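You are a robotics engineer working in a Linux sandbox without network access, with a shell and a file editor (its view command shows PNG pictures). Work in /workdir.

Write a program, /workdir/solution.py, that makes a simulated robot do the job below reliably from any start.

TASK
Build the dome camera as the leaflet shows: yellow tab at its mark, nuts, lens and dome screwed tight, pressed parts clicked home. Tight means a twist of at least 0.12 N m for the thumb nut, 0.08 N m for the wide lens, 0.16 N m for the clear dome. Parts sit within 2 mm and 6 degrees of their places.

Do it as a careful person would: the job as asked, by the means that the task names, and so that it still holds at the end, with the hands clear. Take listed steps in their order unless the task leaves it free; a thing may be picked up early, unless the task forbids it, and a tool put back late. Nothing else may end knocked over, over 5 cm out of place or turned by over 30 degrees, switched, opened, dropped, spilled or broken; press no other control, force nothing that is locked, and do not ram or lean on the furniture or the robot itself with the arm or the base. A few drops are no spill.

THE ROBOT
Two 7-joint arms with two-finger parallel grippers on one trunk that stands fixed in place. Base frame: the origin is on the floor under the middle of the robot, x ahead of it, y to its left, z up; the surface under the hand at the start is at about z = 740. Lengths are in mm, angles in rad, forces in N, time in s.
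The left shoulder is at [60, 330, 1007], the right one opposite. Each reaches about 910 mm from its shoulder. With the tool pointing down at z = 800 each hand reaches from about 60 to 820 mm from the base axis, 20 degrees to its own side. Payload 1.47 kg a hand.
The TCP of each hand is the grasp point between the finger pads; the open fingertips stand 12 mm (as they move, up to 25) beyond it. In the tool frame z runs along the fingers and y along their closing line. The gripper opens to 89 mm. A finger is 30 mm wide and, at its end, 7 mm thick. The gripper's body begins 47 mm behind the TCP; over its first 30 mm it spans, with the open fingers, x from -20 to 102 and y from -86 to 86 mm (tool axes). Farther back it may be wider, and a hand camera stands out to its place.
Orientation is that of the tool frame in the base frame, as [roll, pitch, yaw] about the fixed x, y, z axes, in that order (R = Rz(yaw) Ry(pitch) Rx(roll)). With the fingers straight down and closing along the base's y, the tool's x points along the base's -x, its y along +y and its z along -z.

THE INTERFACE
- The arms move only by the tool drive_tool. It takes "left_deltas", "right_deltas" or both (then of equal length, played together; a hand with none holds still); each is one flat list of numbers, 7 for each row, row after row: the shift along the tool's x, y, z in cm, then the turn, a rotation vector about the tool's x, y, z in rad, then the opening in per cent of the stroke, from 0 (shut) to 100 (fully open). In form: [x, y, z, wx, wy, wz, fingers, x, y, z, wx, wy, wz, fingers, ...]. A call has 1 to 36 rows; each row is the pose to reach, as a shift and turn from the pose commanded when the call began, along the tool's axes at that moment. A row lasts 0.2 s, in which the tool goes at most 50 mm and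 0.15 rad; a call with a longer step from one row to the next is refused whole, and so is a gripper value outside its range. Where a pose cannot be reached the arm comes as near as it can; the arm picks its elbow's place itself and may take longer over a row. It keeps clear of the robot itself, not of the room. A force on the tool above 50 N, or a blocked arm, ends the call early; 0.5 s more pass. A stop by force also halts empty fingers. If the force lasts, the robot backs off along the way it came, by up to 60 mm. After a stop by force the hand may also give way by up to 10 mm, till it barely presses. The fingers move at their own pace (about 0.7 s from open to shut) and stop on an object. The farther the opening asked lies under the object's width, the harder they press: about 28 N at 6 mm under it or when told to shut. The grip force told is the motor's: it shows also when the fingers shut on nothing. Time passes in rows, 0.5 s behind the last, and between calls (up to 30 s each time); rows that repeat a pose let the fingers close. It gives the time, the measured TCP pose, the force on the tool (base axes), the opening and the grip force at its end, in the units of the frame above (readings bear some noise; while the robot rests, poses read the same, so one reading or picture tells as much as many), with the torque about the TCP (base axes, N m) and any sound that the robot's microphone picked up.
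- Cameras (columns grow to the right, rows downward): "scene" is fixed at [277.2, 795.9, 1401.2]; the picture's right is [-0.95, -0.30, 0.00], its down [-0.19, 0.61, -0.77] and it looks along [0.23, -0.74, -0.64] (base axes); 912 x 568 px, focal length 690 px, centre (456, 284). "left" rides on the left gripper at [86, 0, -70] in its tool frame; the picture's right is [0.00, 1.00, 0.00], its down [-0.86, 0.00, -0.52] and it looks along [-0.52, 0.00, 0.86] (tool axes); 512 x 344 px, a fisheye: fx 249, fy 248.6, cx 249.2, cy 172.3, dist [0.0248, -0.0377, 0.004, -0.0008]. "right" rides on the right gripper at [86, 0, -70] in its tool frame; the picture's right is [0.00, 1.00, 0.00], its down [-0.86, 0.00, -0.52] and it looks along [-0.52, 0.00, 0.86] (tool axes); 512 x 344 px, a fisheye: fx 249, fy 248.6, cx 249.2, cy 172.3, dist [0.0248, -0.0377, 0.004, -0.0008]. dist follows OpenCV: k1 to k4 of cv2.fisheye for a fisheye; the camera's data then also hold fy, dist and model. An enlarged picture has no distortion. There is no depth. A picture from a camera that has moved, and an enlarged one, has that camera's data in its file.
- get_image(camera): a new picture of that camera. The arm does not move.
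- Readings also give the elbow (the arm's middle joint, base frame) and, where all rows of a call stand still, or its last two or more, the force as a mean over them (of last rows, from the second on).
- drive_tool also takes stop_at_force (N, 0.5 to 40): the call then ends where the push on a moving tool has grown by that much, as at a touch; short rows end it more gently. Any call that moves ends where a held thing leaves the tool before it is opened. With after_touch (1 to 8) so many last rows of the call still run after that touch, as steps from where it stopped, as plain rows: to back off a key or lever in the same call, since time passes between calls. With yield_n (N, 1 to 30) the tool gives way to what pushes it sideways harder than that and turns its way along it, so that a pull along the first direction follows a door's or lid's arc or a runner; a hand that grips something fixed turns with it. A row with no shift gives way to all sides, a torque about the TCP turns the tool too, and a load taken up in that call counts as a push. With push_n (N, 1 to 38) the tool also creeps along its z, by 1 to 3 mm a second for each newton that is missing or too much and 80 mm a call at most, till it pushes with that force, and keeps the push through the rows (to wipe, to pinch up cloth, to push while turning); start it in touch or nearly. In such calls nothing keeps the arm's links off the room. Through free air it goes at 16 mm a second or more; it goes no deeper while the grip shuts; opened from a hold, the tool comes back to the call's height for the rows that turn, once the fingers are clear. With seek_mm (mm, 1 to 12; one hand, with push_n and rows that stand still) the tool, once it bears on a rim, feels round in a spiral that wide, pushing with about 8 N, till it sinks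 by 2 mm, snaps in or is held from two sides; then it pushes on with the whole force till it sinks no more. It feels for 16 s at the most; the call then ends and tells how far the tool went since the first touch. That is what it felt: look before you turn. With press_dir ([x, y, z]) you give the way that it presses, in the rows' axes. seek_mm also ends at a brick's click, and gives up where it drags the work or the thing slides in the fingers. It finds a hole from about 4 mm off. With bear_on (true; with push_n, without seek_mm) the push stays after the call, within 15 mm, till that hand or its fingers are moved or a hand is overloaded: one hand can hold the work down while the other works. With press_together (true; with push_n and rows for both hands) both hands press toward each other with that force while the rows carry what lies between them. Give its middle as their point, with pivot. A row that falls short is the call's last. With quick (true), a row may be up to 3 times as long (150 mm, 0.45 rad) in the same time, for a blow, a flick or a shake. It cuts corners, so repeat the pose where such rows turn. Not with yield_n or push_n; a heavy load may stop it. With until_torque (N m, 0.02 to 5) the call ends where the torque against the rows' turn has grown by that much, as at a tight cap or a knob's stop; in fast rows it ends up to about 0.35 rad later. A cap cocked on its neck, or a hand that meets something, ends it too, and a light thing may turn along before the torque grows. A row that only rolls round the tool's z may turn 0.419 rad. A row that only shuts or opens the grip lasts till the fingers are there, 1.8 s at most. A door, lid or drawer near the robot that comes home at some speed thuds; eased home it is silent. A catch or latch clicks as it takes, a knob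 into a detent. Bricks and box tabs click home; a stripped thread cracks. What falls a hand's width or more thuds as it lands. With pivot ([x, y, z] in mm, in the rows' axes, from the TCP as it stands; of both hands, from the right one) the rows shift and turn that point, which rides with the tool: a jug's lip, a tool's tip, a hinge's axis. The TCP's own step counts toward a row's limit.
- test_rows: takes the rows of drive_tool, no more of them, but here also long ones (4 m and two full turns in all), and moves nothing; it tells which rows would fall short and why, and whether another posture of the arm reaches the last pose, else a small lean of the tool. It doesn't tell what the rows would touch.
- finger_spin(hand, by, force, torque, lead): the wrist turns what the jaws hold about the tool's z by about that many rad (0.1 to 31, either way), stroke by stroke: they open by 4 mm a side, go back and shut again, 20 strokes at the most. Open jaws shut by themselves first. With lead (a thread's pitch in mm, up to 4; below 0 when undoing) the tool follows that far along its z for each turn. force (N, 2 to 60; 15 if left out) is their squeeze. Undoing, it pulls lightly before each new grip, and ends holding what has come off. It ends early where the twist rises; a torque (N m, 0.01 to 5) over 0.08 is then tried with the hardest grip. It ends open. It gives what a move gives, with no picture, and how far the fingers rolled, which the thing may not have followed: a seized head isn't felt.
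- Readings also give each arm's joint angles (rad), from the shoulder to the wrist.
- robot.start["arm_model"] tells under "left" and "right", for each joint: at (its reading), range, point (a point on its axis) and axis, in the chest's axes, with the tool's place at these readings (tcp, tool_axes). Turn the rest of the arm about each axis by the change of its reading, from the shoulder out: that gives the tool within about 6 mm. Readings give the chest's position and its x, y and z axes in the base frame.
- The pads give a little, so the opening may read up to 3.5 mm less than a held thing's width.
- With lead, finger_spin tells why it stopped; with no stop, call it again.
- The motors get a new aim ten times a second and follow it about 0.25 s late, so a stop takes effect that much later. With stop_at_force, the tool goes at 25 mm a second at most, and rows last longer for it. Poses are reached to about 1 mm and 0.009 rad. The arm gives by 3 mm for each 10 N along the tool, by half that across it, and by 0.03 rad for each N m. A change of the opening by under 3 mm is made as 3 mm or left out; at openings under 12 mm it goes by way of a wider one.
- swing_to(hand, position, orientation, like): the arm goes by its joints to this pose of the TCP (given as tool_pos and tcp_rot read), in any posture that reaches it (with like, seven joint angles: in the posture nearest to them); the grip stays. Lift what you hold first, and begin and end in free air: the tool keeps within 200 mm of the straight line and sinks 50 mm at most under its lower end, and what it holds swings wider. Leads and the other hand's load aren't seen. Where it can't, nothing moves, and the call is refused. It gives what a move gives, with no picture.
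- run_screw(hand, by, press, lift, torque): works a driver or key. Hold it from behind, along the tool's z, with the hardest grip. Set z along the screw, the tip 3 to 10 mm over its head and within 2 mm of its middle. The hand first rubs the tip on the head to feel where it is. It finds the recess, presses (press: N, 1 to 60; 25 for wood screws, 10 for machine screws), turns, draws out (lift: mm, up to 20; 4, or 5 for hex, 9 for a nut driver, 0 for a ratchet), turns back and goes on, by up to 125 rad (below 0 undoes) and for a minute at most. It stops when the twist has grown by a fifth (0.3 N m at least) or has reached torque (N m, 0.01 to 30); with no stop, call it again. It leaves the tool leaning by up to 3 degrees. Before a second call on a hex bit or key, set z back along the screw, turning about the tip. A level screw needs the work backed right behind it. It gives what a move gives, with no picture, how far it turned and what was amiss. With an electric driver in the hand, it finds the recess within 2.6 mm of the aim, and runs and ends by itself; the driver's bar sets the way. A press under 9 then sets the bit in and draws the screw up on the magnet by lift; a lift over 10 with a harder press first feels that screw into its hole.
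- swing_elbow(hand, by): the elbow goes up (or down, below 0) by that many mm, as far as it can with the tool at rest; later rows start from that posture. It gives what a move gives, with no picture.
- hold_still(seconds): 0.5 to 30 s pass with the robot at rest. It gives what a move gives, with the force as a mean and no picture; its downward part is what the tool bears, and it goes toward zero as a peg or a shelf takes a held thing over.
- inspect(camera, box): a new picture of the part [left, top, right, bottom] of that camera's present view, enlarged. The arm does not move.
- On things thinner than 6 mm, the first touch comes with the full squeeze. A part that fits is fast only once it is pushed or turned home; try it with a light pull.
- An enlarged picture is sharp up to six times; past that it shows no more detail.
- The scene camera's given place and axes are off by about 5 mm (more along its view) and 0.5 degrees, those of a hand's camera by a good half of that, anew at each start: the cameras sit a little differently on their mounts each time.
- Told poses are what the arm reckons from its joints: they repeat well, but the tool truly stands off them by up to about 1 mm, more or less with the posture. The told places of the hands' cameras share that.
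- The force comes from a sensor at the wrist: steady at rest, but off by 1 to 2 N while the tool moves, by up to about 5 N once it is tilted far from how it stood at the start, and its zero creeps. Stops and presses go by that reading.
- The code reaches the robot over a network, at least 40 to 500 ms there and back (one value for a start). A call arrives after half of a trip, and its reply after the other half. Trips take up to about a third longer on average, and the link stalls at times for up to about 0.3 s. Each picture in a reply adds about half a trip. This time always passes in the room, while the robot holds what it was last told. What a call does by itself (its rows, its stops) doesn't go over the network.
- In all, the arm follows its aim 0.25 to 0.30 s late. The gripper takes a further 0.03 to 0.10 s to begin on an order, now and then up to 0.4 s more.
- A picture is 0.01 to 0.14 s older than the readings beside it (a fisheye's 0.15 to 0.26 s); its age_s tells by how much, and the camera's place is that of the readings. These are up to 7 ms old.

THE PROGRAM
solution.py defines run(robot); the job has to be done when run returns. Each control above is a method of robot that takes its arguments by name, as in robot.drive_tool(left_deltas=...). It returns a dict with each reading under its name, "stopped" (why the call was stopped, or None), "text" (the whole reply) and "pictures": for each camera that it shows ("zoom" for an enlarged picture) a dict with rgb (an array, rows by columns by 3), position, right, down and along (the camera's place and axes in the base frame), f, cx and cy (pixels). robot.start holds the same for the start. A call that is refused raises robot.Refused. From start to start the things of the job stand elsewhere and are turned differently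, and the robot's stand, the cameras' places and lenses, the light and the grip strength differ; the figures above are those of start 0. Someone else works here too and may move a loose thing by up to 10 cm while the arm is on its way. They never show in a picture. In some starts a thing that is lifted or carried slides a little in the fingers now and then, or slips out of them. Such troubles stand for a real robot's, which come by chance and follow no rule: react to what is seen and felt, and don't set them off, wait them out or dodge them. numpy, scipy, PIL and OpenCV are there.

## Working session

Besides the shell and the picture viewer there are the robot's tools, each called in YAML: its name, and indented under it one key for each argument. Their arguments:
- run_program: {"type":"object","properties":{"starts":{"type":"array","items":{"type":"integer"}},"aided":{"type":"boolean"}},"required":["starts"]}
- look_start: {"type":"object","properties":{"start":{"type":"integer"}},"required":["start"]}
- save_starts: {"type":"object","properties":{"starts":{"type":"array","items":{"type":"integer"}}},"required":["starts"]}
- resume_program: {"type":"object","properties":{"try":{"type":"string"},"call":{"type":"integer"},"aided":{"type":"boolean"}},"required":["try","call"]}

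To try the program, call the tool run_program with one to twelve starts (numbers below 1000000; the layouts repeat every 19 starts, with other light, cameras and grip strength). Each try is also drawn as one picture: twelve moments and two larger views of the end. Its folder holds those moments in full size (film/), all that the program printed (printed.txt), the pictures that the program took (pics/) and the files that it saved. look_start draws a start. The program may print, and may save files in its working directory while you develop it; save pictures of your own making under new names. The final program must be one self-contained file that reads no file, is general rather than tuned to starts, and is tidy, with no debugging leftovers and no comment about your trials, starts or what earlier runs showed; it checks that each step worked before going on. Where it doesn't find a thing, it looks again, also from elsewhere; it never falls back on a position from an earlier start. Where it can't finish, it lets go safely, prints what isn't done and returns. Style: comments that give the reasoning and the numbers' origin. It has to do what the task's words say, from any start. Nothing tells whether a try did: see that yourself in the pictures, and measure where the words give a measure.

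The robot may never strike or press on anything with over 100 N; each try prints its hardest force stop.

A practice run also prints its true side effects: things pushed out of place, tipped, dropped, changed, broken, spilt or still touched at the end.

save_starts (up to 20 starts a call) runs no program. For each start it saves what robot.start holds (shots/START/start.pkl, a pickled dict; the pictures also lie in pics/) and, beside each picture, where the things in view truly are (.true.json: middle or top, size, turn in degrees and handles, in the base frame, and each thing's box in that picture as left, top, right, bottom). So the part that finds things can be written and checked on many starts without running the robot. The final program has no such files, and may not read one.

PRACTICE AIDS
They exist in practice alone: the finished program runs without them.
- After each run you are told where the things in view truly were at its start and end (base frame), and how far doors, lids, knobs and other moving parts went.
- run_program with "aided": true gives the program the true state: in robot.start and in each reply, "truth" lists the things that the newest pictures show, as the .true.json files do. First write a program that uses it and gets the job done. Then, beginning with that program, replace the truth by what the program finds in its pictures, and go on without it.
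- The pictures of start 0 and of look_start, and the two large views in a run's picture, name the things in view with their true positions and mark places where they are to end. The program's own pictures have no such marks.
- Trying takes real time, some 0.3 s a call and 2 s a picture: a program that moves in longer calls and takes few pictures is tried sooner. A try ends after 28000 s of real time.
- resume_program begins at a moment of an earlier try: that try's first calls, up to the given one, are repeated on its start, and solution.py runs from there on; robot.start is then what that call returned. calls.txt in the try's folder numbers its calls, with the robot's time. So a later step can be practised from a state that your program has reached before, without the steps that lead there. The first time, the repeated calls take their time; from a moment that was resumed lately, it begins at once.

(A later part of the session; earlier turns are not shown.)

View /workdir/tmp/a.png

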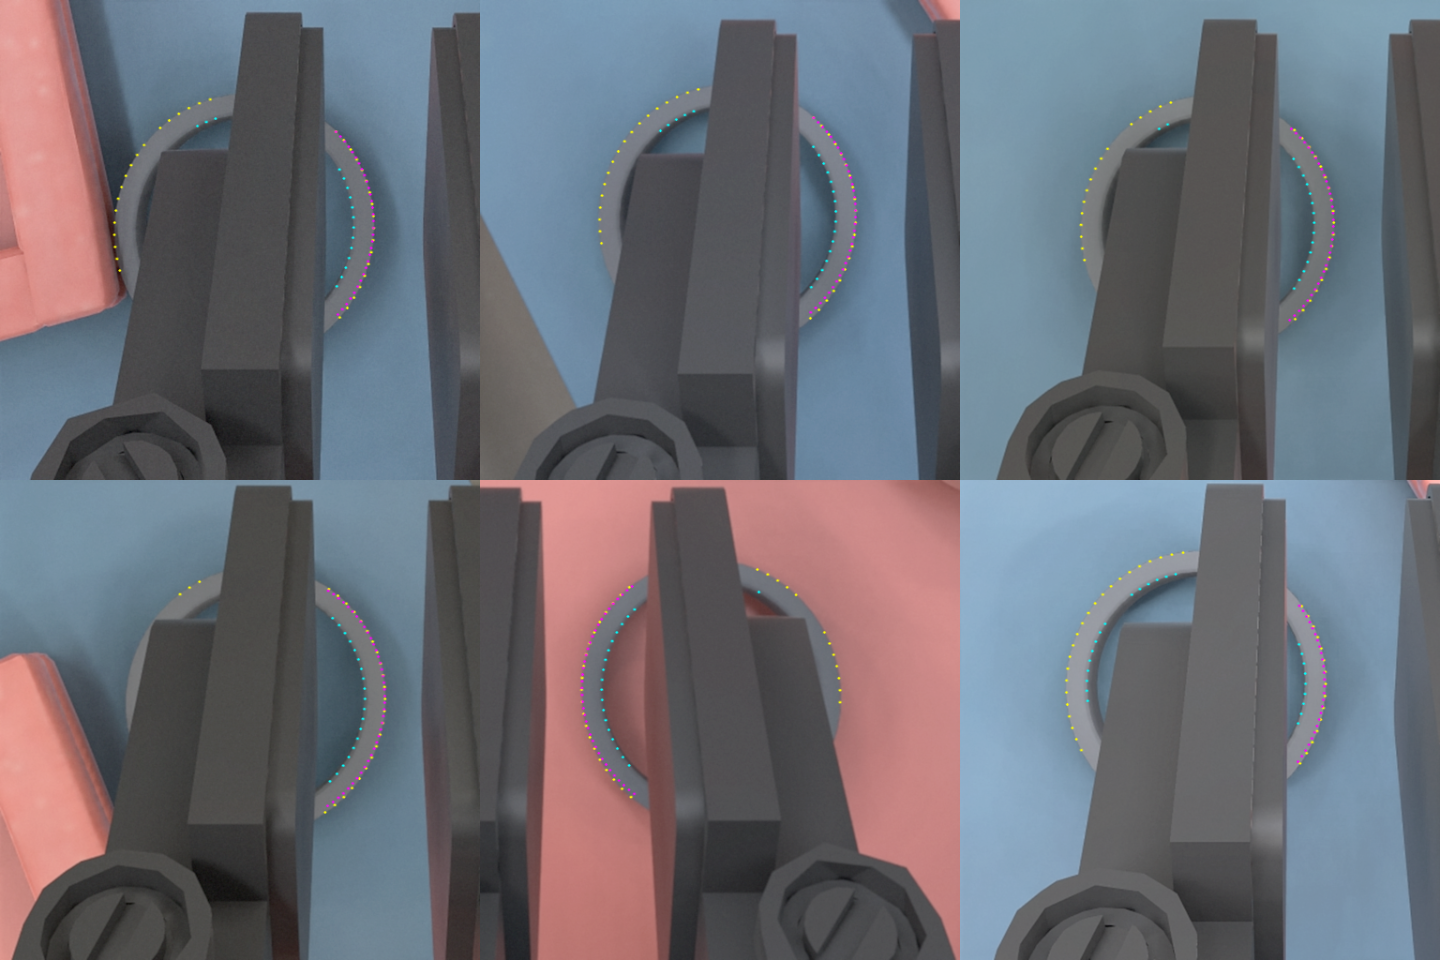

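```bash
cd /workdir; wc -l src/*; cat mk.sh; cat ed.py; cat xcfg.py
```

```text
   12 src/a_head.py
  345 src/b_geom.py
  160 src/c_shapes.py
  338 src/d_hand.py
  191 src/e_find.py
  203 src/f_bench.py
  573 src/g_job.py
 1822 total
#!/bin/sh
cd /workdir
cat src/[a-y]*.py "$@" > /workdir/solution.py
python3 -m py_compile solution.py
def sub(f,a,b):
    f='src/'+f; s=open(f).read(); assert s.count(a)==1,(f,a,s.count(a)); open(f,'w').write(s.replace(a,b))
def between(f,a,b,new):
    f='src/'+f; s=open(f).read(); assert s.count(a)==1,(f,a,s.count(a)); i=s.index(a); j=s.index(b,i+len(a)); open(f,'w').write(s[:i]+new+s[j:])
def _build(self):
    lost=True; undone=[]
    for step in STEPS:
        clicks=self.link.clicks
        for k in range(6):
            if _S['clock']>3600: return undone+STEPS[STEPS.index(step):]
            try:
                if lost: self.survey()
                lost=False
                self.do(step,clicks); break
            except Trouble as trouble:
                print(f"{step.kind.name}: {trouble}"); self.withdraw()
                if 'tight' in str(trouble) and k: undone.append(step); break
                lost=not isinstance(trouble,ChangeOfPlan)
        else:
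            undone.append(step)
            if step.kind in (SLEEVE,BOARD,MODULE,IR_RING,HOUSING) and step not in self.bench.fitted: return undone+STEPS[STEPS.index(step)+1:]
    return undone
Builder.build=_build
```

```bash
cd /workdir; cat src/a_head* src/b_geom*
```

```text
"""Builds the dome camera in the twelve steps of its leaflet."""
import contextlib
import copy
import math
import re
from collections import namedtuple

import cv2
import numpy as np
from scipy.optimize import least_squares
from scipy.spatial.transform import Rotation

# ----------------------------------------------------------------------------------------------
# Frames and pictures
# ----------------------------------------------------------------------------------------------
UP = np.array([0.0, 0.0, 1.0])


def unit(v):
    return v / np.maximum(np.linalg.norm(v, axis=-1, keepdims=True), 1e-12)


def wrap(angle):
    return (angle + math.pi) % math.tau - math.pi


def heading(v):
    return math.atan2(v[1], v[0])


def level(angle):
    return np.array([math.cos(angle), math.sin(angle), 0.0])


def apart(a, b):
    """Distance seen from above."""
    return math.hypot(a[0] - b[0], a[1] - b[1])


def turn(rotvec):
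    return cv2.Rodrigues(np.asarray(rotvec, float))[0]


def turn_of(matrix):
    return Rotation.from_matrix(matrix).as_rotvec()


class Pose:
    """A place and a set of axes; `a * b` is b given in a's frame."""

    def __init__(self, at=(0, 0, 0), axes=None):
        self.at = np.array(at, float)
        self.axes = np.eye(3) if axes is None else axes

    @classmethod
    def upright(cls, at, yaw=0.0):
        return cls(at, turn(yaw * UP))

    def __mul__(self, other):
        return Pose(self.outer(other.at), self.axes @ other.axes)

    def inverse(self):
        return Pose(-self.at @ self.axes, self.axes.T)

    def outer(self, points):
        return np.asarray(points, float) @ self.axes.T + self.at

    def inner(self, points):
        return (np.asarray(points, float) - self.at) @ self.axes

    def shifted(self, by):
        return Pose(self.at + by, self.axes)

    def at_height(self, z):
        return Pose((*self.at[:2], z), self.axes)

    def swung(self, point, angle):
        """This pose turned about the upright line through a point."""
        spin = turn(angle * UP)
        return Pose(point + spin @ (self.at - point), spin @ self.axes)

    @property
    def yaw(self):
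        return heading(self.axes[:, 0])

    @property
    def lean(self):
        return math.acos(min(1.0, abs(self.axes[2, 2])))


class View:
    """An enlarged (undistorted) picture with the pose of its camera."""

    def __init__(self, picture, camera, blinds=()):
        self.rgb = picture["rgb"]
        self.f = picture["f"]
        self.centre = np.array([picture["cx"], picture["cy"]])
        self.camera = camera
        self.blinds = list(blinds)
        self._smooth = {}

    @property
    def eye(self):
        return self.camera.at

    def project(self, points):
        q = self.camera.inner(points)
        return self.centre + self.f * q[..., :2] / np.maximum(q[..., 2:], 1.0)

    def on_level(self, pixels, z):
        q = (np.asarray(pixels, float) - self.centre) / self.f
        ray = np.concatenate([q, np.ones_like(q[..., :1])], -1) @ self.camera.axes.T
        return self.eye + ray * (z - self.eye[2]) / ray[..., 2:]

    def px_per_mm(self, point):
        return self.f / self.camera.inner(point)[2]

    def holds(self, pixels, margin=3):
        limit = np.array(self.rgb.shape[1::-1]) - 1 - margin
        return ((pixels >= margin) & (pixels <= limit)).all(-1)

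    def colours(self, pixels, blur=1.0):
        """The smoothed picture at an array of pixel places (rows x columns x 2)."""
        if blur not in self._smooth:
            self._smooth[blur] = cv2.GaussianBlur(self.rgb.astype(np.float32), (0, 0), blur)
        return cv2.remap(self._smooth[blur], pixels.astype(np.float32), None, cv2.INTER_LINEAR,
                         borderMode=cv2.BORDER_REPLICATE)

    def behind(self, blinds):
        """The same picture, with more things known to stand in the way."""
        view = copy.copy(self)
        view.blinds, view._smooth = [*self.blinds, *blinds], {}
        return view

    def sees(self, points, blinds=()):
        clear = self.holds(self.project(points))
        for blind in [*self.blinds, *blinds]:
            clear &= ~blind.hides(self.eye, points)
        return clear


def _span(start, step, low, high):
    """The stretch of t over which start + t * step lies between low and high."""
    step = np.where(np.abs(step) < 1e-9, 1e-9, step)
    a, b = (low - start) / step, (high - start) / step
    return np.minimum(a, b), np.maximum(a, b)


def _outside(excess):
    return np.linalg.norm(np.maximum(excess, 0), axis=-1) + np.minimum(excess.max(-1), 0)


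class Box(namedtuple("Box", "pose low high")):
    def hides(self, eye, points):
        start = self.pose.inner(eye)
        enter, leave = _span(start, self.pose.inner(points) - start, np.array(self.low), np.array(self.high))
        return np.maximum(enter.max(-1), 0) < np.minimum(leave.min(-1), 0.995)

    def distance(self, points):
        """How far points are from the box; below zero inside it."""
        q = self.pose.inner(points)
        return _outside(np.maximum(self.low - q, q - self.high))


class Drum(namedtuple("Drum", "pose radius low high")):
    def hides(self, eye, points):
        start = self.pose.inner(eye)
        step = self.pose.inner(points) - start
        enter, leave = _span(start[2], step[..., 2], self.low, self.high)
        a = np.maximum((step[..., :2] ** 2).sum(-1), 1e-9)
        b = step[..., :2] @ start[:2]
        root = np.sqrt(np.maximum(b * b - a * (start[:2] @ start[:2] - self.radius ** 2), 0))
        enter, leave = np.maximum(enter, (-b - root) / a), np.minimum(leave, (-b + root) / a)
        return np.maximum(enter, 0) < np.minimum(leave, 0.995)

    def distance(self, points):
        q = self.pose.inner(points)
        return _outside(np.stack([np.hypot(q[..., 0], q[..., 1]) - self.radius,
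                                  np.maximum(self.low - q[..., 2], q[..., 2] - self.high)], -1))


# ----------------------------------------------------------------------------------------------
# Fitting the outline of a known shape to a picture
# ----------------------------------------------------------------------------------------------
# Each kind of edge gives points on it, its direction there and the side that counts as outside,
# all in the shape's own frame. `sign` is +1 where that side is the brighter one, -1 where it is
# the darker one and 0 where this depends on what lies behind.
class Rim(namedtuple("Rim", "radius z arc sign at", defaults=((-180, 180), 0, (0, 0)))):
    """A level circle; its arc counts in degrees from the side that faces the camera."""

    def points(self, eye):
        first, last = np.radians(self.arc)
        count = int(np.clip(8 * (last - first) * self.radius ** 0.3, 8, 70))
        angle = heading(eye[:2] - self.at) + first + (last - first) * (np.arange(count) + 0.5) / count
        out = np.stack([np.cos(angle), np.sin(angle), 0 * angle], 1)
        return out * self.radius + (*self.at, self.z), np.cross(UP, out), out


class Flanks(namedtuple("Flanks", "radius low high sign at", defaults=(0, (0, 0)))):
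    """The two straight edges that an upright cylinder shows."""

    def points(self, eye):
        to_eye = eye[:2] - self.at
        half = math.acos(min(1.0, self.radius / np.linalg.norm(to_eye)))
        count = 10 if half > 1.0 else 0
        out = np.repeat([level(heading(to_eye) + half), level(heading(to_eye) - half)], count, 0)
        z = np.tile(np.linspace(self.low, self.high, count), 2)
        return out * self.radius + (*self.at, 0) + np.outer(z, UP), np.tile(UP, (2 * count, 1)), out


class Line(namedtuple("Line", "start end out sign", defaults=(0,))):
    def points(self, eye):
        along = np.subtract(self.end, self.start)
        count = 12
        return (np.linspace(self.start, self.end, count), np.tile(unit(along), (count, 1)),
                np.tile(np.array(self.out, float), (count, 1)))


def polygon(corners, z, sign=0, trim=0.15):
    """The sides of a level polygon, without their rounded ends."""
    corners = np.array([(x, y, z) for x, y in corners], float)
    lines = []
    for a, b in zip(corners, np.roll(corners, -1, 0)):
        out = unit(np.cross(b - a, UP))
        out *= np.sign(out @ (a - corners.mean(0)))
        lines.append(Line(a + trim * (b - a), b - trim * (b - a), out, sign))
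    return lines


Shape = namedtuple("Shape", "edges bulk", defaults=((),))  # bulk: (x, y, radius, low, high) drums
Marks = namedtuple("Marks", "points pixels normals signs groups")
Fit = namedtuple("Fit", "pose support count")


def bulk_of(shape, pose, margin=0.0):
    return [Drum(pose * Pose((x, y, 0)), radius + margin, low - margin, high + margin)
            for x, y, radius, low, high in shape.bulk]


def outline(view, shape, pose):
    """The points of a shape's edges that this picture can show."""
    eye = pose.inner(view.eye)
    pieces = [edge.points(eye) for edge in shape.edges]
    points, along, out = (np.concatenate(p) for p in zip(*pieces))
    groups = np.repeat(np.arange(len(pieces)), [len(p[0]) for p in pieces])
    keep = view.sees(pose.outer(points), bulk_of(shape, pose, -0.4))
    points, along, out, groups = points[keep], along[keep], out[keep], groups[keep]
    pixels = view.project(pose.outer(points))
    normals = unit(view.project(pose.outer(points + 0.1 * along)) - pixels)[:, ::-1] * (1, -1)
    normals *= np.sign(((view.project(pose.outer(points + 0.1 * out)) - pixels) * normals).sum(1))[:, None]
    return Marks(points, pixels, normals, np.array([e.sign for e in shape.edges])[groups], groups)


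def contrast(step, signs):
    """How strong a colour step is, given which way its brightness has to go."""
    size = np.linalg.norm(step, axis=-1)
    return np.where(signs * step.sum(-1) < 0, 0.0, size)


def edge_score(view, marks, shifts, blur):
    """How well the outline lies on edges for each of some shifts in the picture (0 to 1)."""
    if not len(marks.points):
        return np.zeros(len(shifts))
    places = marks.pixels[:, None] + shifts[None]
    across = blur * marks.normals[:, None]
    step = view.colours(places + across, blur) - view.colours(places - across, blur)
    aside = across[..., ::-1] * (1, -1)
    slant = np.linalg.norm(view.colours(places + aside, blur) - view.colours(places - aside, blur), axis=-1)
    size = np.maximum(contrast(step, marks.signs[:, None]) - slant, 0)
    return (size / (size + 10)).mean(0)


def slide_onto(view, shape, pose, reach):
    """Shifts a shape, at its height and by up to `reach` mm, to where its outline fits best."""
    for _ in range(2):
        marks = outline(view, shape, pose)
        if len(marks.points) < 12:
            return pose
        middle = pose.outer(marks.points.mean(0))
        span = reach * view.px_per_mm(middle)
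        pace = max(1.0, round(span / 10) / 2)
        grid = np.arange(-math.ceil(span / pace), math.ceil(span / pace) + 1) * pace
        shifts = np.stack(np.meshgrid(grid, grid), -1).reshape(-1, 2)
        shifts = shifts[np.linalg.norm(shifts, axis=1) <= span + pace]
        best = shifts[np.argmax(edge_score(view, marks, shifts, max(1.0, 0.6 * pace)))]
        pose = pose.shifted(view.on_level(view.project(middle) + best, middle[2]) - middle)
        reach = max(0.8, 0.25 * reach)
    return pose


def best_of(view, shape, poses):
    """Of some poses, that at which a shape's outline fits best, to about half a millimetre."""
    blur = max(1.0, round(0.6 * view.px_per_mm(poses[0].at)) / 2)
    return max(poses, key=lambda p: edge_score(view, outline(view, shape, p), np.zeros((1, 2)), blur)[0])


def turn_onto(view, shape, pose, reach):
    """Turns an upright shape, by up to `reach` rad, to where its outline fits best."""
    return best_of(view, shape, [pose.swung(pose.at, angle) for angle in np.arange(-reach, reach + 0.01, 0.02)])


def trace(view, marks, window):
    """For each point, how far off (px, along its normal) the edge lies, and how strong it is."""
    offsets = np.arange(-math.ceil(2 * window) - 2, math.ceil(2 * window) + 3) / 2
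    colours = view.colours(marks.pixels[:, None] + offsets[None, :, None] * marks.normals[:, None])
    size = contrast(colours[:, 2:] - colours[:, :-2], marks.signs[:, None])
    a, b, c = size[:, :-2], size[:, 1:-1], size[:, 2:]
    offsets = offsets[2:-2]
    # Of several edges in the window, a near one wins over a somewhat stronger far one.
    merit = np.where((b >= a) & (b >= c), b, 0) * np.exp(-0.7 * (offsets / window) ** 2)
    row, best = np.arange(len(b)), merit.argmax(1)
    a, b, c = a[row, best], b[row, best], c[row, best]
    fine = 0.25 * (a - c) / np.minimum(a - 2 * b + c, -1e-6)
    return offsets[best] + np.clip(fine, -0.25, 0.25), np.where(merit[row, best] > 0, b, 0)


def settle(sights, pose, slack, windows=(1.0, 0.6, 0.4, 0.4), prior=None):
    """Least-squares fit of one pose to the edges near the outlines of some (view, shape) pairs.

    `slack` says how far the pose may plausibly lie from `prior` (by default the pose given): mm
    along and rad about the frame's axes. The support is the share of the outline found on an edge.
    """
    prior = prior or pose
    slack = np.array(slack, float)

    def moved(x):
        return Pose(prior.at + x[:3] * slack[:3], turn(x[3:] * slack[3:]) @ prior.axes)

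    def misses(x):
        pose = moved(x)
        return np.concatenate([((view.project(pose.outer(marks.points)) - found) * marks.normals).sum(1) / scale
                               for view, marks, found, scale in traced])

    x = np.r_[pose.at - prior.at, turn_of(pose.axes @ prior.axes.T)] / slack
    for window in windows:
        traced, size, pixel = [], [], []
        for view, shape in sights:
            marks = outline(view, shape, moved(x))
            if len(marks.points):
                scale = view.px_per_mm(moved(x).outer(marks.points.mean(0)))
                offset, strength = trace(view, marks, max(window * scale, 1.5))
                traced.append((view, marks, marks.pixels + offset[:, None] * marks.normals, scale))
                size += list(strength)
                pixel += [1 / scale] * len(strength)
        if len(size) < 12:
            return Fit(moved(x), 0.0, 0)
        size, pixel = np.array(size), np.array(pixel)
        # Neighbouring points share their errors, so each counts as good to 0.25 mm only.
        weight = np.where(size > 1.5, size / (size + 4), 0) / 0.25
        spread = np.maximum(0.25 * window, 0.5 * pixel)
        for _ in range(4):
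            miss = misses(x)
            slope = np.stack([misses(x + 1e-3 * e) - miss for e in np.eye(6)], 1) / 1e-3
            trust = weight ** 2 / (1 + (miss / spread) ** 2)
            x = x - np.linalg.solve(slope.T @ (slope * trust[:, None]) + np.eye(6), slope.T @ (trust * miss) + x)
    on_edge = (size > 1.5) & (np.abs(misses(x)) < np.maximum(0.2, pixel))
    return Fit(moved(x), float(on_edge.mean()), len(on_edge))
```

```bash
cd /workdir; cat src/c_shapes*; cat src/e_find*
```

```text
# ----------------------------------------------------------------------------------------------
# The kit. Sizes in mm, measured in enlarged pictures of the parts; z counts from a part's foot.
# ----------------------------------------------------------------------------------------------
class Paint(namedtuple("Paint", "tint spread")):
    """A colour as the logarithms of red over green, of blue over green and of the brightness."""

    def likeness(self, tints):
        return 1 / (1 + (((tints - np.float32(self.tint)) / np.float32(self.spread)) ** 2).sum(-1) ** 2)


# Read from pictures of the bench. The table's and the trays' paints take in their shadows too.
RED = Paint((0.59, -0.06, 4.92), (0.22, 0.2, 1.2))
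BLUE = Paint((-0.28, 0.2, 4.68), (0.14, 0.13, 0.9))
WHITE = Paint((-0.02, 0.02, 5.35), (0.16, 0.16, 0.55))
CREAM = Paint((0.02, -0.08, 5.35), (0.16, 0.12, 0.35))
GREY = Paint((0.0, 0.04, 4.7), (0.22, 0.14, 0.45))
SLATE = Paint((-0.01, 0.03, 4.3), (0.2, 0.14, 0.35))
BLACK = Paint((0.05, 0.03, 3.85), (0.4, 0.18, 0.6))
CLEAR = Paint((0.08, 0.02, 4.95), (0.25, 0.13, 0.4))
GOLD = Paint((0.21, -0.8, 4.9), (0.2, 0.42, 0.7))
ORANGE = Paint((0.57, -0.5, 4.85), (0.25, 0.25, 0.6))
GREEN = Paint((-0.26, -0.16, 4.5), (0.24, 0.2, 0.8))
ROYAL = Paint((-0.32, 0.48, 4.8), (0.25, 0.2, 0.6))
GROUND = (RED, BLUE)


def rectangle(x, y, half_x, half_y):
    return [(x - half_x, y - half_y), (x + half_x, y - half_y), (x + half_x, y + half_y), (x - half_x, y + half_y)]


def arc(radius, degrees):
    return [radius * level(angle)[:2] for angle in np.radians(degrees)]


def circle(x, y, z, radius, count=16):
    return np.array([(x, y, z) + radius * level(a) for a in np.arange(count) * math.tau / count])


def patch(x, y, z, half_x, half_y):
    return np.array([(x + half_x * u, y + half_y * v, z) for u in (-1, -0.5, 0, 0.5, 1) for v in (-1, 0, 1)])


class Kind:
    """A kind of part in one of its postures, with what tells it from the others.

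    body: (radius, top) or (radius, top, x, y) drums that take in the whole part.
    zones: (inner radius, outer radius, z, paints) of rings on its upper side.
    marks: (points, paint) of patches that show which way it is turned.
    part: the same part in the posture in which it is built in, if this is another one.
    """

    def __init__(self, name, shape, body, zones, marks=(), count=1, part=None):
        self.name, self.shape, self.zones, self.marks, self.count = name, shape, zones, marks, count
        self.body = [(*drum, 0, 0)[:4] for drum in body]
        self.radius = max(radius + math.hypot(x, y) for radius, _, x, y in self.body)
        self.height = max(drum[1] for drum in self.body)
        self.part = part or self

    def drums(self, pose, margin=0.0):
        return [Drum(pose * Pose((x, y, 0)), radius + margin, -margin, top + margin) for radius, top, x, y in self.body]


NEAR, FAR = (-80, 80), (110, 250)
STUDS = [(0.0, 37.5), (-29.55, -23.1), (29.55, -23.1)]
STUD_TOP = 24.5
WHITE_SOCKET, ORANGE_SOCKET, SLOT = (-31.2, 16.9), (31.2, 16.9), (0, -35.5)
# The board's glare can pass for its white socket, so the black slot and the yellow mark count too.
BOARD_MARKS = [(circle(*ORANGE_SOCKET, 7, 8.4), ORANGE), (circle(*WHITE_SOCKET, 7, 7.4), WHITE),
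               (patch(*SLOT, 7, 12, 5.4)[np.arange(15) % 3 != 1], BLACK),
               (np.array([(x, y, 29.6) for x, y in arc(14.5, (190, 195, 200, 205, 210))]), GOLD)]

BASE = Kind(
    "base",
    Shape([Rim(55.46, 3.3, NEAR, -1), Rim(51.8, 9.85, (130, 230), -1), Rim(50.22, 9.7, (125, 235), 1),
           *polygon([(0, -46.3), (-6.1, -35.8), (6.1, -35.8)], 3.5),
           *[Rim(1.57, STUD_TOP, at=s) for s in STUDS], *[Flanks(2.4, 16, 23, at=s) for s in STUDS]]),
    [(56, 4), (52, 10), *[(2.4, STUD_TOP, *s) for s in STUDS]],
    [(0, 30, 3.5, [WHITE]), (30, 55, 3.5, [WHITE, GREY])], [(circle(0, -39.3, 3.5, 2), ORANGE)])
SLEEVE = Kind(
    "spacer sleeve", Shape([Rim(6.41, 10.35), Rim(2.84, 9.7, FAR, 1), Rim(6.58, -0.1, (-60, 60))]),
    [(6.5, 10.5)], [(3.8, 5.4, 10.4, [CREAM]), (0, 1.6, 9, [GREY, SLATE, BLACK, *GROUND])], count=3)
BOARD = Kind(
    "board",
    Shape([Rim(47.37, 1.72), *[Rim(3.07, 1.93, at=s) for s in STUDS], Rim(15.85, 29.57, FAR), Rim(13.17, 25.8, FAR, -1),
           Rim(8.35, 6.97, FAR, -1, WHITE_SOCKET), Rim(9.17, 6.95, FAR, 0, ORANGE_SOCKET)], [(0, 0, 16.5, 1.6, 25)]),
    [(47.5, 2), (16, 29.6), (8.4, 7, *WHITE_SOCKET), (9.2, 7, *ORANGE_SOCKET), *[(6, 7, x, SLOT[1]) for x in (-8, 0, 8)]],
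    [(24, 45, 1.7, [GREEN]), (0, 11, 26, [WHITE])], BOARD_MARKS)
NUT = Kind(
    "thumb nut", Shape([Rim(2.9, 11.2, sign=1), Rim(7.5, 10.85, FAR), Rim(7.8, 3.0, (-60, 60))]),
    [(7.6, 11.5)], [(4, 6.8, 11.5, [GOLD])], count=3)
# The card has a label on each face. It is built in on its edge and comes lying flat, with that edge to +y.
CARD = Kind(
    "radio card",
    Shape([*polygon(rectangle(0, 0, 10.85, 2.8), 13.1),
           *[Line((-6, y, z), (6, y, z), (0, 0, out), -1) for y in (-3.3, 3.3) for z, out in ((5.3, -1), (11.2, 1))],
           *[Line((-8, 3 * s, -0.4), (8, 3 * s, -0.4), (0, s, 0)) for s in (-1, 1)]],
          [(x, 0, 3.1, 0, 12.9) for x in (-7.5, -3.75, 0, 3.75, 7.5)]),
    [(4.5, 14, x, 0) for x in (-7.5, 0, 7.5)], [(0, 2.5, 13.8, [ROYAL])],
    [(patch(0, 0, 13.8, 9, 1.2), ROYAL), (patch(0, 0, 0, 6, 1.5)[:, [0, 2, 1]] + (0, -3.3, 9), WHITE)])
FLAT_CARD = Kind(
    "radio card",
    Shape([*polygon(rectangle(0, -2.04, 7.87, 2.91), 6.6, -1), *polygon(rectangle(0, -0.1, 10.85, 6.78), 6.1),
           *polygon(rectangle(0, 0, 10.85, 6.97), 0.3)], [(-4, 0, 6.6, 0, 6), (4, 0, 6.6, 0, 6)]),
    [(8.5, 6.6, x, 0) for x in (-4.4, 4.4)], [(0, 8, 6.5, [WHITE, ROYAL])],
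    [(patch(0, -2, 6.6, 6, 1.5), WHITE), (patch(0, 4, 6.3, 8, 1.2), ROYAL)], part=CARD)
CAPSULE = Kind(
    "drying capsule",
    Shape([Rim(6.82, 12.6, FAR), Rim(6.83, 12.45, NEAR, -1), Rim(7.2, 0.25, (-60, 60)), Flanks(6.9, 3, 11)]),
    [(7, 13)], [(0, 6, 12.6, [ORANGE])])
MICROPHONE = Kind(
    "microphone", Shape([Rim(4.53, 13.43, sign=1), Rim(5.39, 13.26, FAR), Rim(5.94, 0.26, (-60, 60))]),
    [(5.9, 13.5)], [(0, 2.2, 13.4, [SLATE]), (2.2, 3.4, 13.4, [SLATE]), (4.6, 5.6, 13.4, [WHITE, GREY])])
MODULE = Kind(
    "night module",
    Shape([Rim(12.55, 0, (-50, 50)), Rim(12.47, 7.96, NEAR, 1), Rim(5.36, 19.93, at=(0, 5)),
           Rim(5.9, 19.9, FAR, at=(0, 5)), Rim(6.8, 19, (125, 235), 1, (0, -3.7)),
           *[Line((6.95 * s, -3, 18.8), (6.95 * s, 3, 18.8), (s, 0, 0)) for s in (-1, 1)],
           *polygon([*arc(12, (186.3, 200, 213.6)), *arc(13.75, (213.6, 200, 186.3))], 8.63)],
          [(0, -3, 7, 9, 18.5), (0, 3, 7, 9, 18.5)]),
    [(12.5, 8), (7, 19, 0, -3), (7, 20, 0, 3.5)], [(0, 10, 9, [BLACK, SLATE])],
    [(np.array([(x, y, 8.6) for x, y in arc(12.9, (190, 195, 200, 205, 210))]), GOLD)])
IR_RING = Kind(
    "infrared ring",
    Shape([Rim(22.36, 1.38, (-110, 110)), Rim(16.53, 0.95, NEAR, 1), Rim(16.94, 7.92, NEAR), Rim(11.4, 14.77, NEAR),
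           Rim(12.72, 13.73, FAR)], [(0, 0, 13, 0, 13)]),
    [(22.4, 3), (17, 8), (13, 15)], [(12, 15.5, 9, [BLACK, SLATE]), (18, 21.8, 1.5, [GREY, WHITE])])
LENS = Kind(
    "wide lens",
    Shape([Rim(14.8, 11.1, FAR, 1), Rim(14.98, -0.2, (-60, 60), 1), Rim(11.39, 12.45), Flanks(14.92, 1, 10, 1)]),
    [(15, 13)], [(0, 11, 11, [BLACK]), (11, 14, 11, [BLACK])])
SEAL = Kind(
    "light seal", Shape([Rim(18.31, 9.34), Rim(15.46, 9.17), Rim(18.4, -0.25, NEAR, 1)]),
    [(18.4, 10)], [(15.8, 18, 9.4, [GREY, SLATE]), (0, 10, 5, GROUND)])
HOUSING = Kind(
    "housing", Shape([Rim(55.54, 0, (-35, 35)), Rim(55.52, 25.48, (-120, 120)), Rim(25.13, 39.97, (-60, 60), 1)]),
    [(55.5, 26), (42, 30), (27.2, 41)], [(31, 53, 28, [WHITE]), (0, 15, 41, [BLACK, *GROUND])])
LINER = Kind(
    "dome liner", Shape([Rim(19.49, 22.36), Rim(26.22, 0.5, (-50, 50), 1), Rim(20.96, 23.0, (140, 220), 1)]),
    [(26.5, 14), (23, 24)], [(21, 24.5, 18, [BLACK, SLATE]), (0, 8, 12, [BLACK, *GROUND])])
DOME = Kind(
    "clear dome", Shape([Rim(29.59, 0, NEAR), Rim(27.38, 9.08), Rim(29.34, 9.0, FAR)]),
    [(29.6, 9), (27.5, 32), (20, 46)], [(27.6, 29.2, 8, [CLEAR]), (10, 22, 9, GROUND)])
PARTS = [SLEEVE, BOARD, NUT, CARD, CAPSULE, MICROPHONE, MODULE, IR_RING, LENS, SEAL, HOUSING, LINER, DOME]
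POSTURES = [*PARTS, FLAT_CARD]

# The work as it looks with the board on (15 mm up) and with the housing on (4 mm up).
DECK = Kind(
    "base with its board",
    Shape([Rim(55.46, 3.3, (-60, 60), -1), Rim(47.37, 16.72), Rim(15.85, 44.57, FAR),
           Rim(8.35, 21.97, FAR, -1, WHITE_SOCKET), Rim(9.17, 21.95, FAR, 0, ORANGE_SOCKET),
           *polygon(rectangle(*SLOT, 13.35, 5.95), 22), *polygon(rectangle(*SLOT, 11.95, 4.7), 22, 1)],
          [(0, 0, 16.5, 16.6, 40)]),
    [(56, 4), (52, 10), (47.5, 17), (16, 44.6)], [(26, 45, 16.7, [GREEN]), (50, 55, 6, [WHITE, GREY])],
    [(points + 15 * UP, paint) for points, paint in BOARD_MARKS[:3]])
SHELL = Kind(
    "base with its housing",
    Shape([Rim(55.54, 4, (-35, 35)), Rim(55.52, 29.48, (-120, 120)), Rim(25.13, 43.97, (-60, 60), 1)]),
    [(55.5, 30), (42, 34), (27.2, 45)], [(31, 53, 32, [WHITE])])


# ----------------------------------------------------------------------------------------------
# Finding the trays, the leaflet and the parts
# ----------------------------------------------------------------------------------------------
TABLE, TRAY_FLOOR, TRAY_RIM, TRAY_WALL = 740.0, 748.0, 757.0, 10.0
LEAFLET_LEAN = math.radians(27)
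Thing = namedtuple("Thing", "kind pose score")


def tints_of(rgb):
    """A picture's colours as paints. The table and the trays show the local light, which is taken out."""
    logs = np.log(cv2.GaussianBlur(rgb, (0, 0), 0.7).astype(np.float32) + 12)
    tints = np.stack([logs[..., 0] - logs[..., 1], logs[..., 2] - logs[..., 1], logs.mean(-1)], -1)
    small = tints[::4, ::4]
    red = (small[..., 0] > 0.35) & (abs(small[..., 1]) < 0.25)
    blue = (small[..., 0] < -0.12) & (small[..., 1] > 0.08)
    weight = (red | blue).astype(np.float32)[..., None]
    light = (small - np.where(red[..., None], RED.tint, BLUE.tint)).astype(np.float32) * weight
    light = cv2.GaussianBlur(light, (0, 0), 12) / (cv2.GaussianBlur(weight, (0, 0), 12)[..., None] + 1e-3)
    return tints - cv2.resize(light, tints.shape[1::-1])


def plane(x_range, y_range, z, pace=1.0):
    x, y = np.meshgrid(np.arange(*x_range, pace), np.arange(*y_range, pace), indexing="ij")
    return np.stack([x, y, np.full_like(x, z)], -1)


def ring_kernel(inner, outer):
    half = math.ceil(outer)
    radius = np.hypot(*np.mgrid[-half:half + 1, -half:half + 1])
    kernel = np.clip(np.minimum(radius - inner if inner else 1, outer - radius) + 0.5, 0, 1)
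    return (kernel / kernel.sum()).astype(np.float32)


class Palette:
    """Tells how much places in a picture look like given paints."""

    def __init__(self, view):
        self.view, self.tints, self.maps = view.behind([]), tints_of(view.rgb), {}

    def likeness(self, points, paints):
        for paint in paints:
            if paint not in self.maps:
                self.maps[paint] = paint.likeness(self.tints)
        pixels = np.atleast_2d(self.view.project(points))
        pixels = pixels.reshape(len(pixels), -1, 2).astype(np.float32)
        found = [cv2.remap(self.maps[paint], pixels, None, cv2.INTER_LINEAR) for paint in paints]
        return np.max(found, 0).reshape(np.shape(points)[:-1])

    def merits(self, kind, poses):
        """How well a part's marks show at each of some poses."""
        return np.mean([self.likeness(np.array([p.outer(points) for p in poses]), [paint]).mean(1)
                        for points, paint in kind.marks], 0)

    def turned(self, kind, pose):
        """The part turned to where its marks show best."""
        poses = [Pose.upright(pose.at, yaw) for yaw in np.radians(np.arange(0, 360, 2))]
        merits = self.merits(kind, poses)
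        return poses[np.argmax(np.roll(merits, 2) + merits + np.roll(merits, -2))]

    def clear_around(self, kind, pose):
        """The share of bare ground in a band just outside the part's outline."""
        span = kind.radius + kind.height + 5
        cells = plane((-span, span), (-span, span), 0, span / 30).reshape(-1, 3) + pose.at
        inner, outer = (np.any([d.hides(self.view.eye, cells) for d in kind.drums(pose, m)], 0) for m in (1.2, 3.5))
        band = cells[outer & ~inner & self.view.sees(cells)]
        return self.likeness(band, GROUND).mean() if len(band) else 0.0

    def spots(self, kinds):
        """Places, between the table's and a tray's height, where a kind's rings of colour show."""
        middle = self.view.on_level(np.array(self.view.rgb.shape[1::-1]) / 2, TABLE)
        cells = plane((-200, 200), (-200, 200), (TABLE + TRAY_FLOOR) / 2) + (*middle[:2], 0)
        seen = self.view.sees(cells).astype(np.float32)

        def share(inner, outer, z, paints):
            kernel = ring_kernel(inner, outer)
            shown = seen * self.view.holds(self.view.project(cells + z * UP))
            found, whole = (cv2.filter2D(a, -1, kernel, borderType=cv2.BORDER_CONSTANT)
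                            for a in (shown * self.likeness(cells + z * UP, paints), shown))
            return np.maximum(found, 0) / np.maximum(whole, 0.8)

        for kind in kinds:
            # Seen at a slant, the part's flank reaches out by up to a third of its height.
            edge = kind.radius + 0.3 * kind.height + 1
            colours = np.prod([share(*zone) for zone in kind.zones], 0) ** (1 / len(kind.zones))
            score = colours * share(edge, edge + 3, kind.height / 2, GROUND)
            for _ in range(kind.count + 2):
                row, column = np.unravel_index(score.argmax(), score.shape)
                if score[row, column] < 0.33:
                    break
                yield kind, cells[row, column], colours[row, column]
                cv2.circle(score, (int(column), int(row)), int(1.8 * kind.radius), 0, -1)

    def things(self, kinds, floor):
        """Candidates for these kinds, scored by their colours, their size and their outline."""
        view = self.view
        for kind, spot, score in self.spots(kinds):
            top = kind.zones[0][2] * UP
            pose = Pose(view.on_level(view.project(spot + top), floor(spot) + top[2]) - top)
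            for _ in range(2 if kind.marks else 1):
                pose = self.turned(kind, pose) if kind.marks else pose
                pose = slide_onto(view, kind.shape, pose, 1.5 + 0.15 * kind.radius)
            fit = settle([(view, kind.shape)], pose, (3, 3, 0.3, 1e-3, 1e-3, 0.1 if kind.marks else 1e-3), (1.5, 0.8))
            if kind.marks:
                score *= min(1.0, 0.6 + self.merits(kind, [fit.pose])[0])
            yield Thing(kind, fit.pose, score * self.clear_around(kind, fit.pose) * math.sqrt(fit.support))


def choose(candidates, counts):
    """The best candidates that do not overlap, up to so many of each part. True ones score 0.3 to 0.95."""
    def votes(thing):
        """A wrong kind has a wrong height, so pictures from different sides disagree on its place."""
        agreeing = sorted(t.score for t in candidates if t.kind is thing.kind and apart(t.pose.at, thing.pose.at) < 3)
        return thing.score + 0.5 * sum(agreeing[-3:-1])

    chosen = []
    for thing in sorted((t for t in candidates if t.score > 0.25), key=votes, reverse=True):
        part = thing.kind.part
        if (sum(t.kind.part is part for t in chosen) < counts[part]
                and all(apart(t.pose.at, thing.pose.at) > t.kind.radius + thing.kind.radius - 6 for t in chosen)):
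            chosen.append(thing)
    return chosen


class Ground:
    """Where a set of pictures shows the bare trays and the bare table."""

    def __init__(self, views):
        self.views, self.masks = views, []
        for view in views:
            tints = tints_of(view.rgb)
            self.masks.append({paint: (paint.likeness(tints) > 0.5).astype(np.uint8) for paint in GROUND})

    def shows(self, cells, paint):
        found = np.zeros(cells.shape[:2], bool)
        for view, masks in zip(self.views, self.masks):
            found |= cv2.remap(masks[paint], view.project(cells).astype(np.float32), None, cv2.INTER_NEAREST) > 0
        return found

    @staticmethod
    def patches(mask, cells, least_area, width):
        """The points of each large patch in a mask, less its holes and all that is narrower than `width`."""
        pace = np.linalg.norm(cells[1, 0] - cells[0, 0])
        mask = mask.astype(np.uint8)
        cv2.drawContours(mask, cv2.findContours(mask, cv2.RETR_EXTERNAL, cv2.CHAIN_APPROX_SIMPLE)[0], -1, 1, -1)
        mask = cv2.morphologyEx(mask, cv2.MORPH_OPEN, np.ones((int(width / pace) | 1,) * 2, np.uint8))
        count, labels = cv2.connectedComponents(mask)
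        return [cells[labels == i] for i in range(1, count) if (labels == i).sum() * pace ** 2 > least_area]

    def trays(self):
        """A tray is red in some picture, and none shows the table through its rim or its foot."""
        cells = plane((200, 900), (-700, 700), TRAY_RIM, 2.0)
        mask = self.shows(cells, RED) & ~self.shows(cells, BLUE) & ~self.shows(cells - (TRAY_RIM - TABLE) * UP, BLUE)
        trays = []
        for points in self.patches(mask, cells, 150 ** 2, 60):
            middle, size, angle = cv2.minAreaRect(points[:, :2].astype(np.float32))
            half = np.array(size) / 2
            trays.append(Box(Pose.upright((*middle, 0), math.radians(angle)), (*-half, TABLE), (*half, TRAY_RIM)))
        return trays

    def leaflet(self):
        """The leaflet, as a slab that leans back from the straight front edge of a wide patch of paper."""
        cells = plane((550, 950), (-600, 600), TABLE, 2.0)
        seen = np.any([view.sees(cells) for view in self.views], 0)
        for points in self.patches(seen & ~self.shows(cells, RED) & ~self.shows(cells, BLUE), cells, 250 * 20, 16):
            ys = np.unique(points[:, 1])
            xs = np.array([points[points[:, 1] == y, 0].min() for y in ys])
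            lines = [np.polyfit(ys[[i, i + 60]], xs[[i, i + 60]], 1) for i in range(0, len(ys) - 60, 5)]
            edge = max((np.flatnonzero(np.abs(np.polyval(line, ys) - xs) < 4) for line in lines), key=len, default=[])
            if len(edge) > 100:
                slope, x = np.polyfit(ys[edge], xs[edge], 1)
                foot = Pose.upright((x, 0, TABLE), -math.atan(slope)) * Pose((0, 0, 0), turn((0, LEAFLET_LEAN, 0)))
                return [Box(foot, (0, ys[edge[0]] - 15, 0), (150, ys[edge[-1]] + 15, 320))]
        return []

    def table(self):
        """The outline of the table, as far as it is in the pictures."""
        cells = plane((150, 950), (-750, 750), TABLE, 5.0)
        patches = self.patches(self.shows(cells, RED) | self.shows(cells, BLUE), cells, 150 ** 2, 25)
        if not patches:
            raise Trouble("the table is not to be seen")
        return cv2.convexHull(np.concatenate(patches)[:, :2].astype(np.float32))


def tray_walls(tray):
    for axis in (0, 1):
        for end in (tray.low[axis], tray.high[axis] - TRAY_WALL):
            low, high = list(tray.low), list(tray.high)
            low[axis], high[axis] = end, end + TRAY_WALL
            yield Box(tray.pose, low, high)
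```

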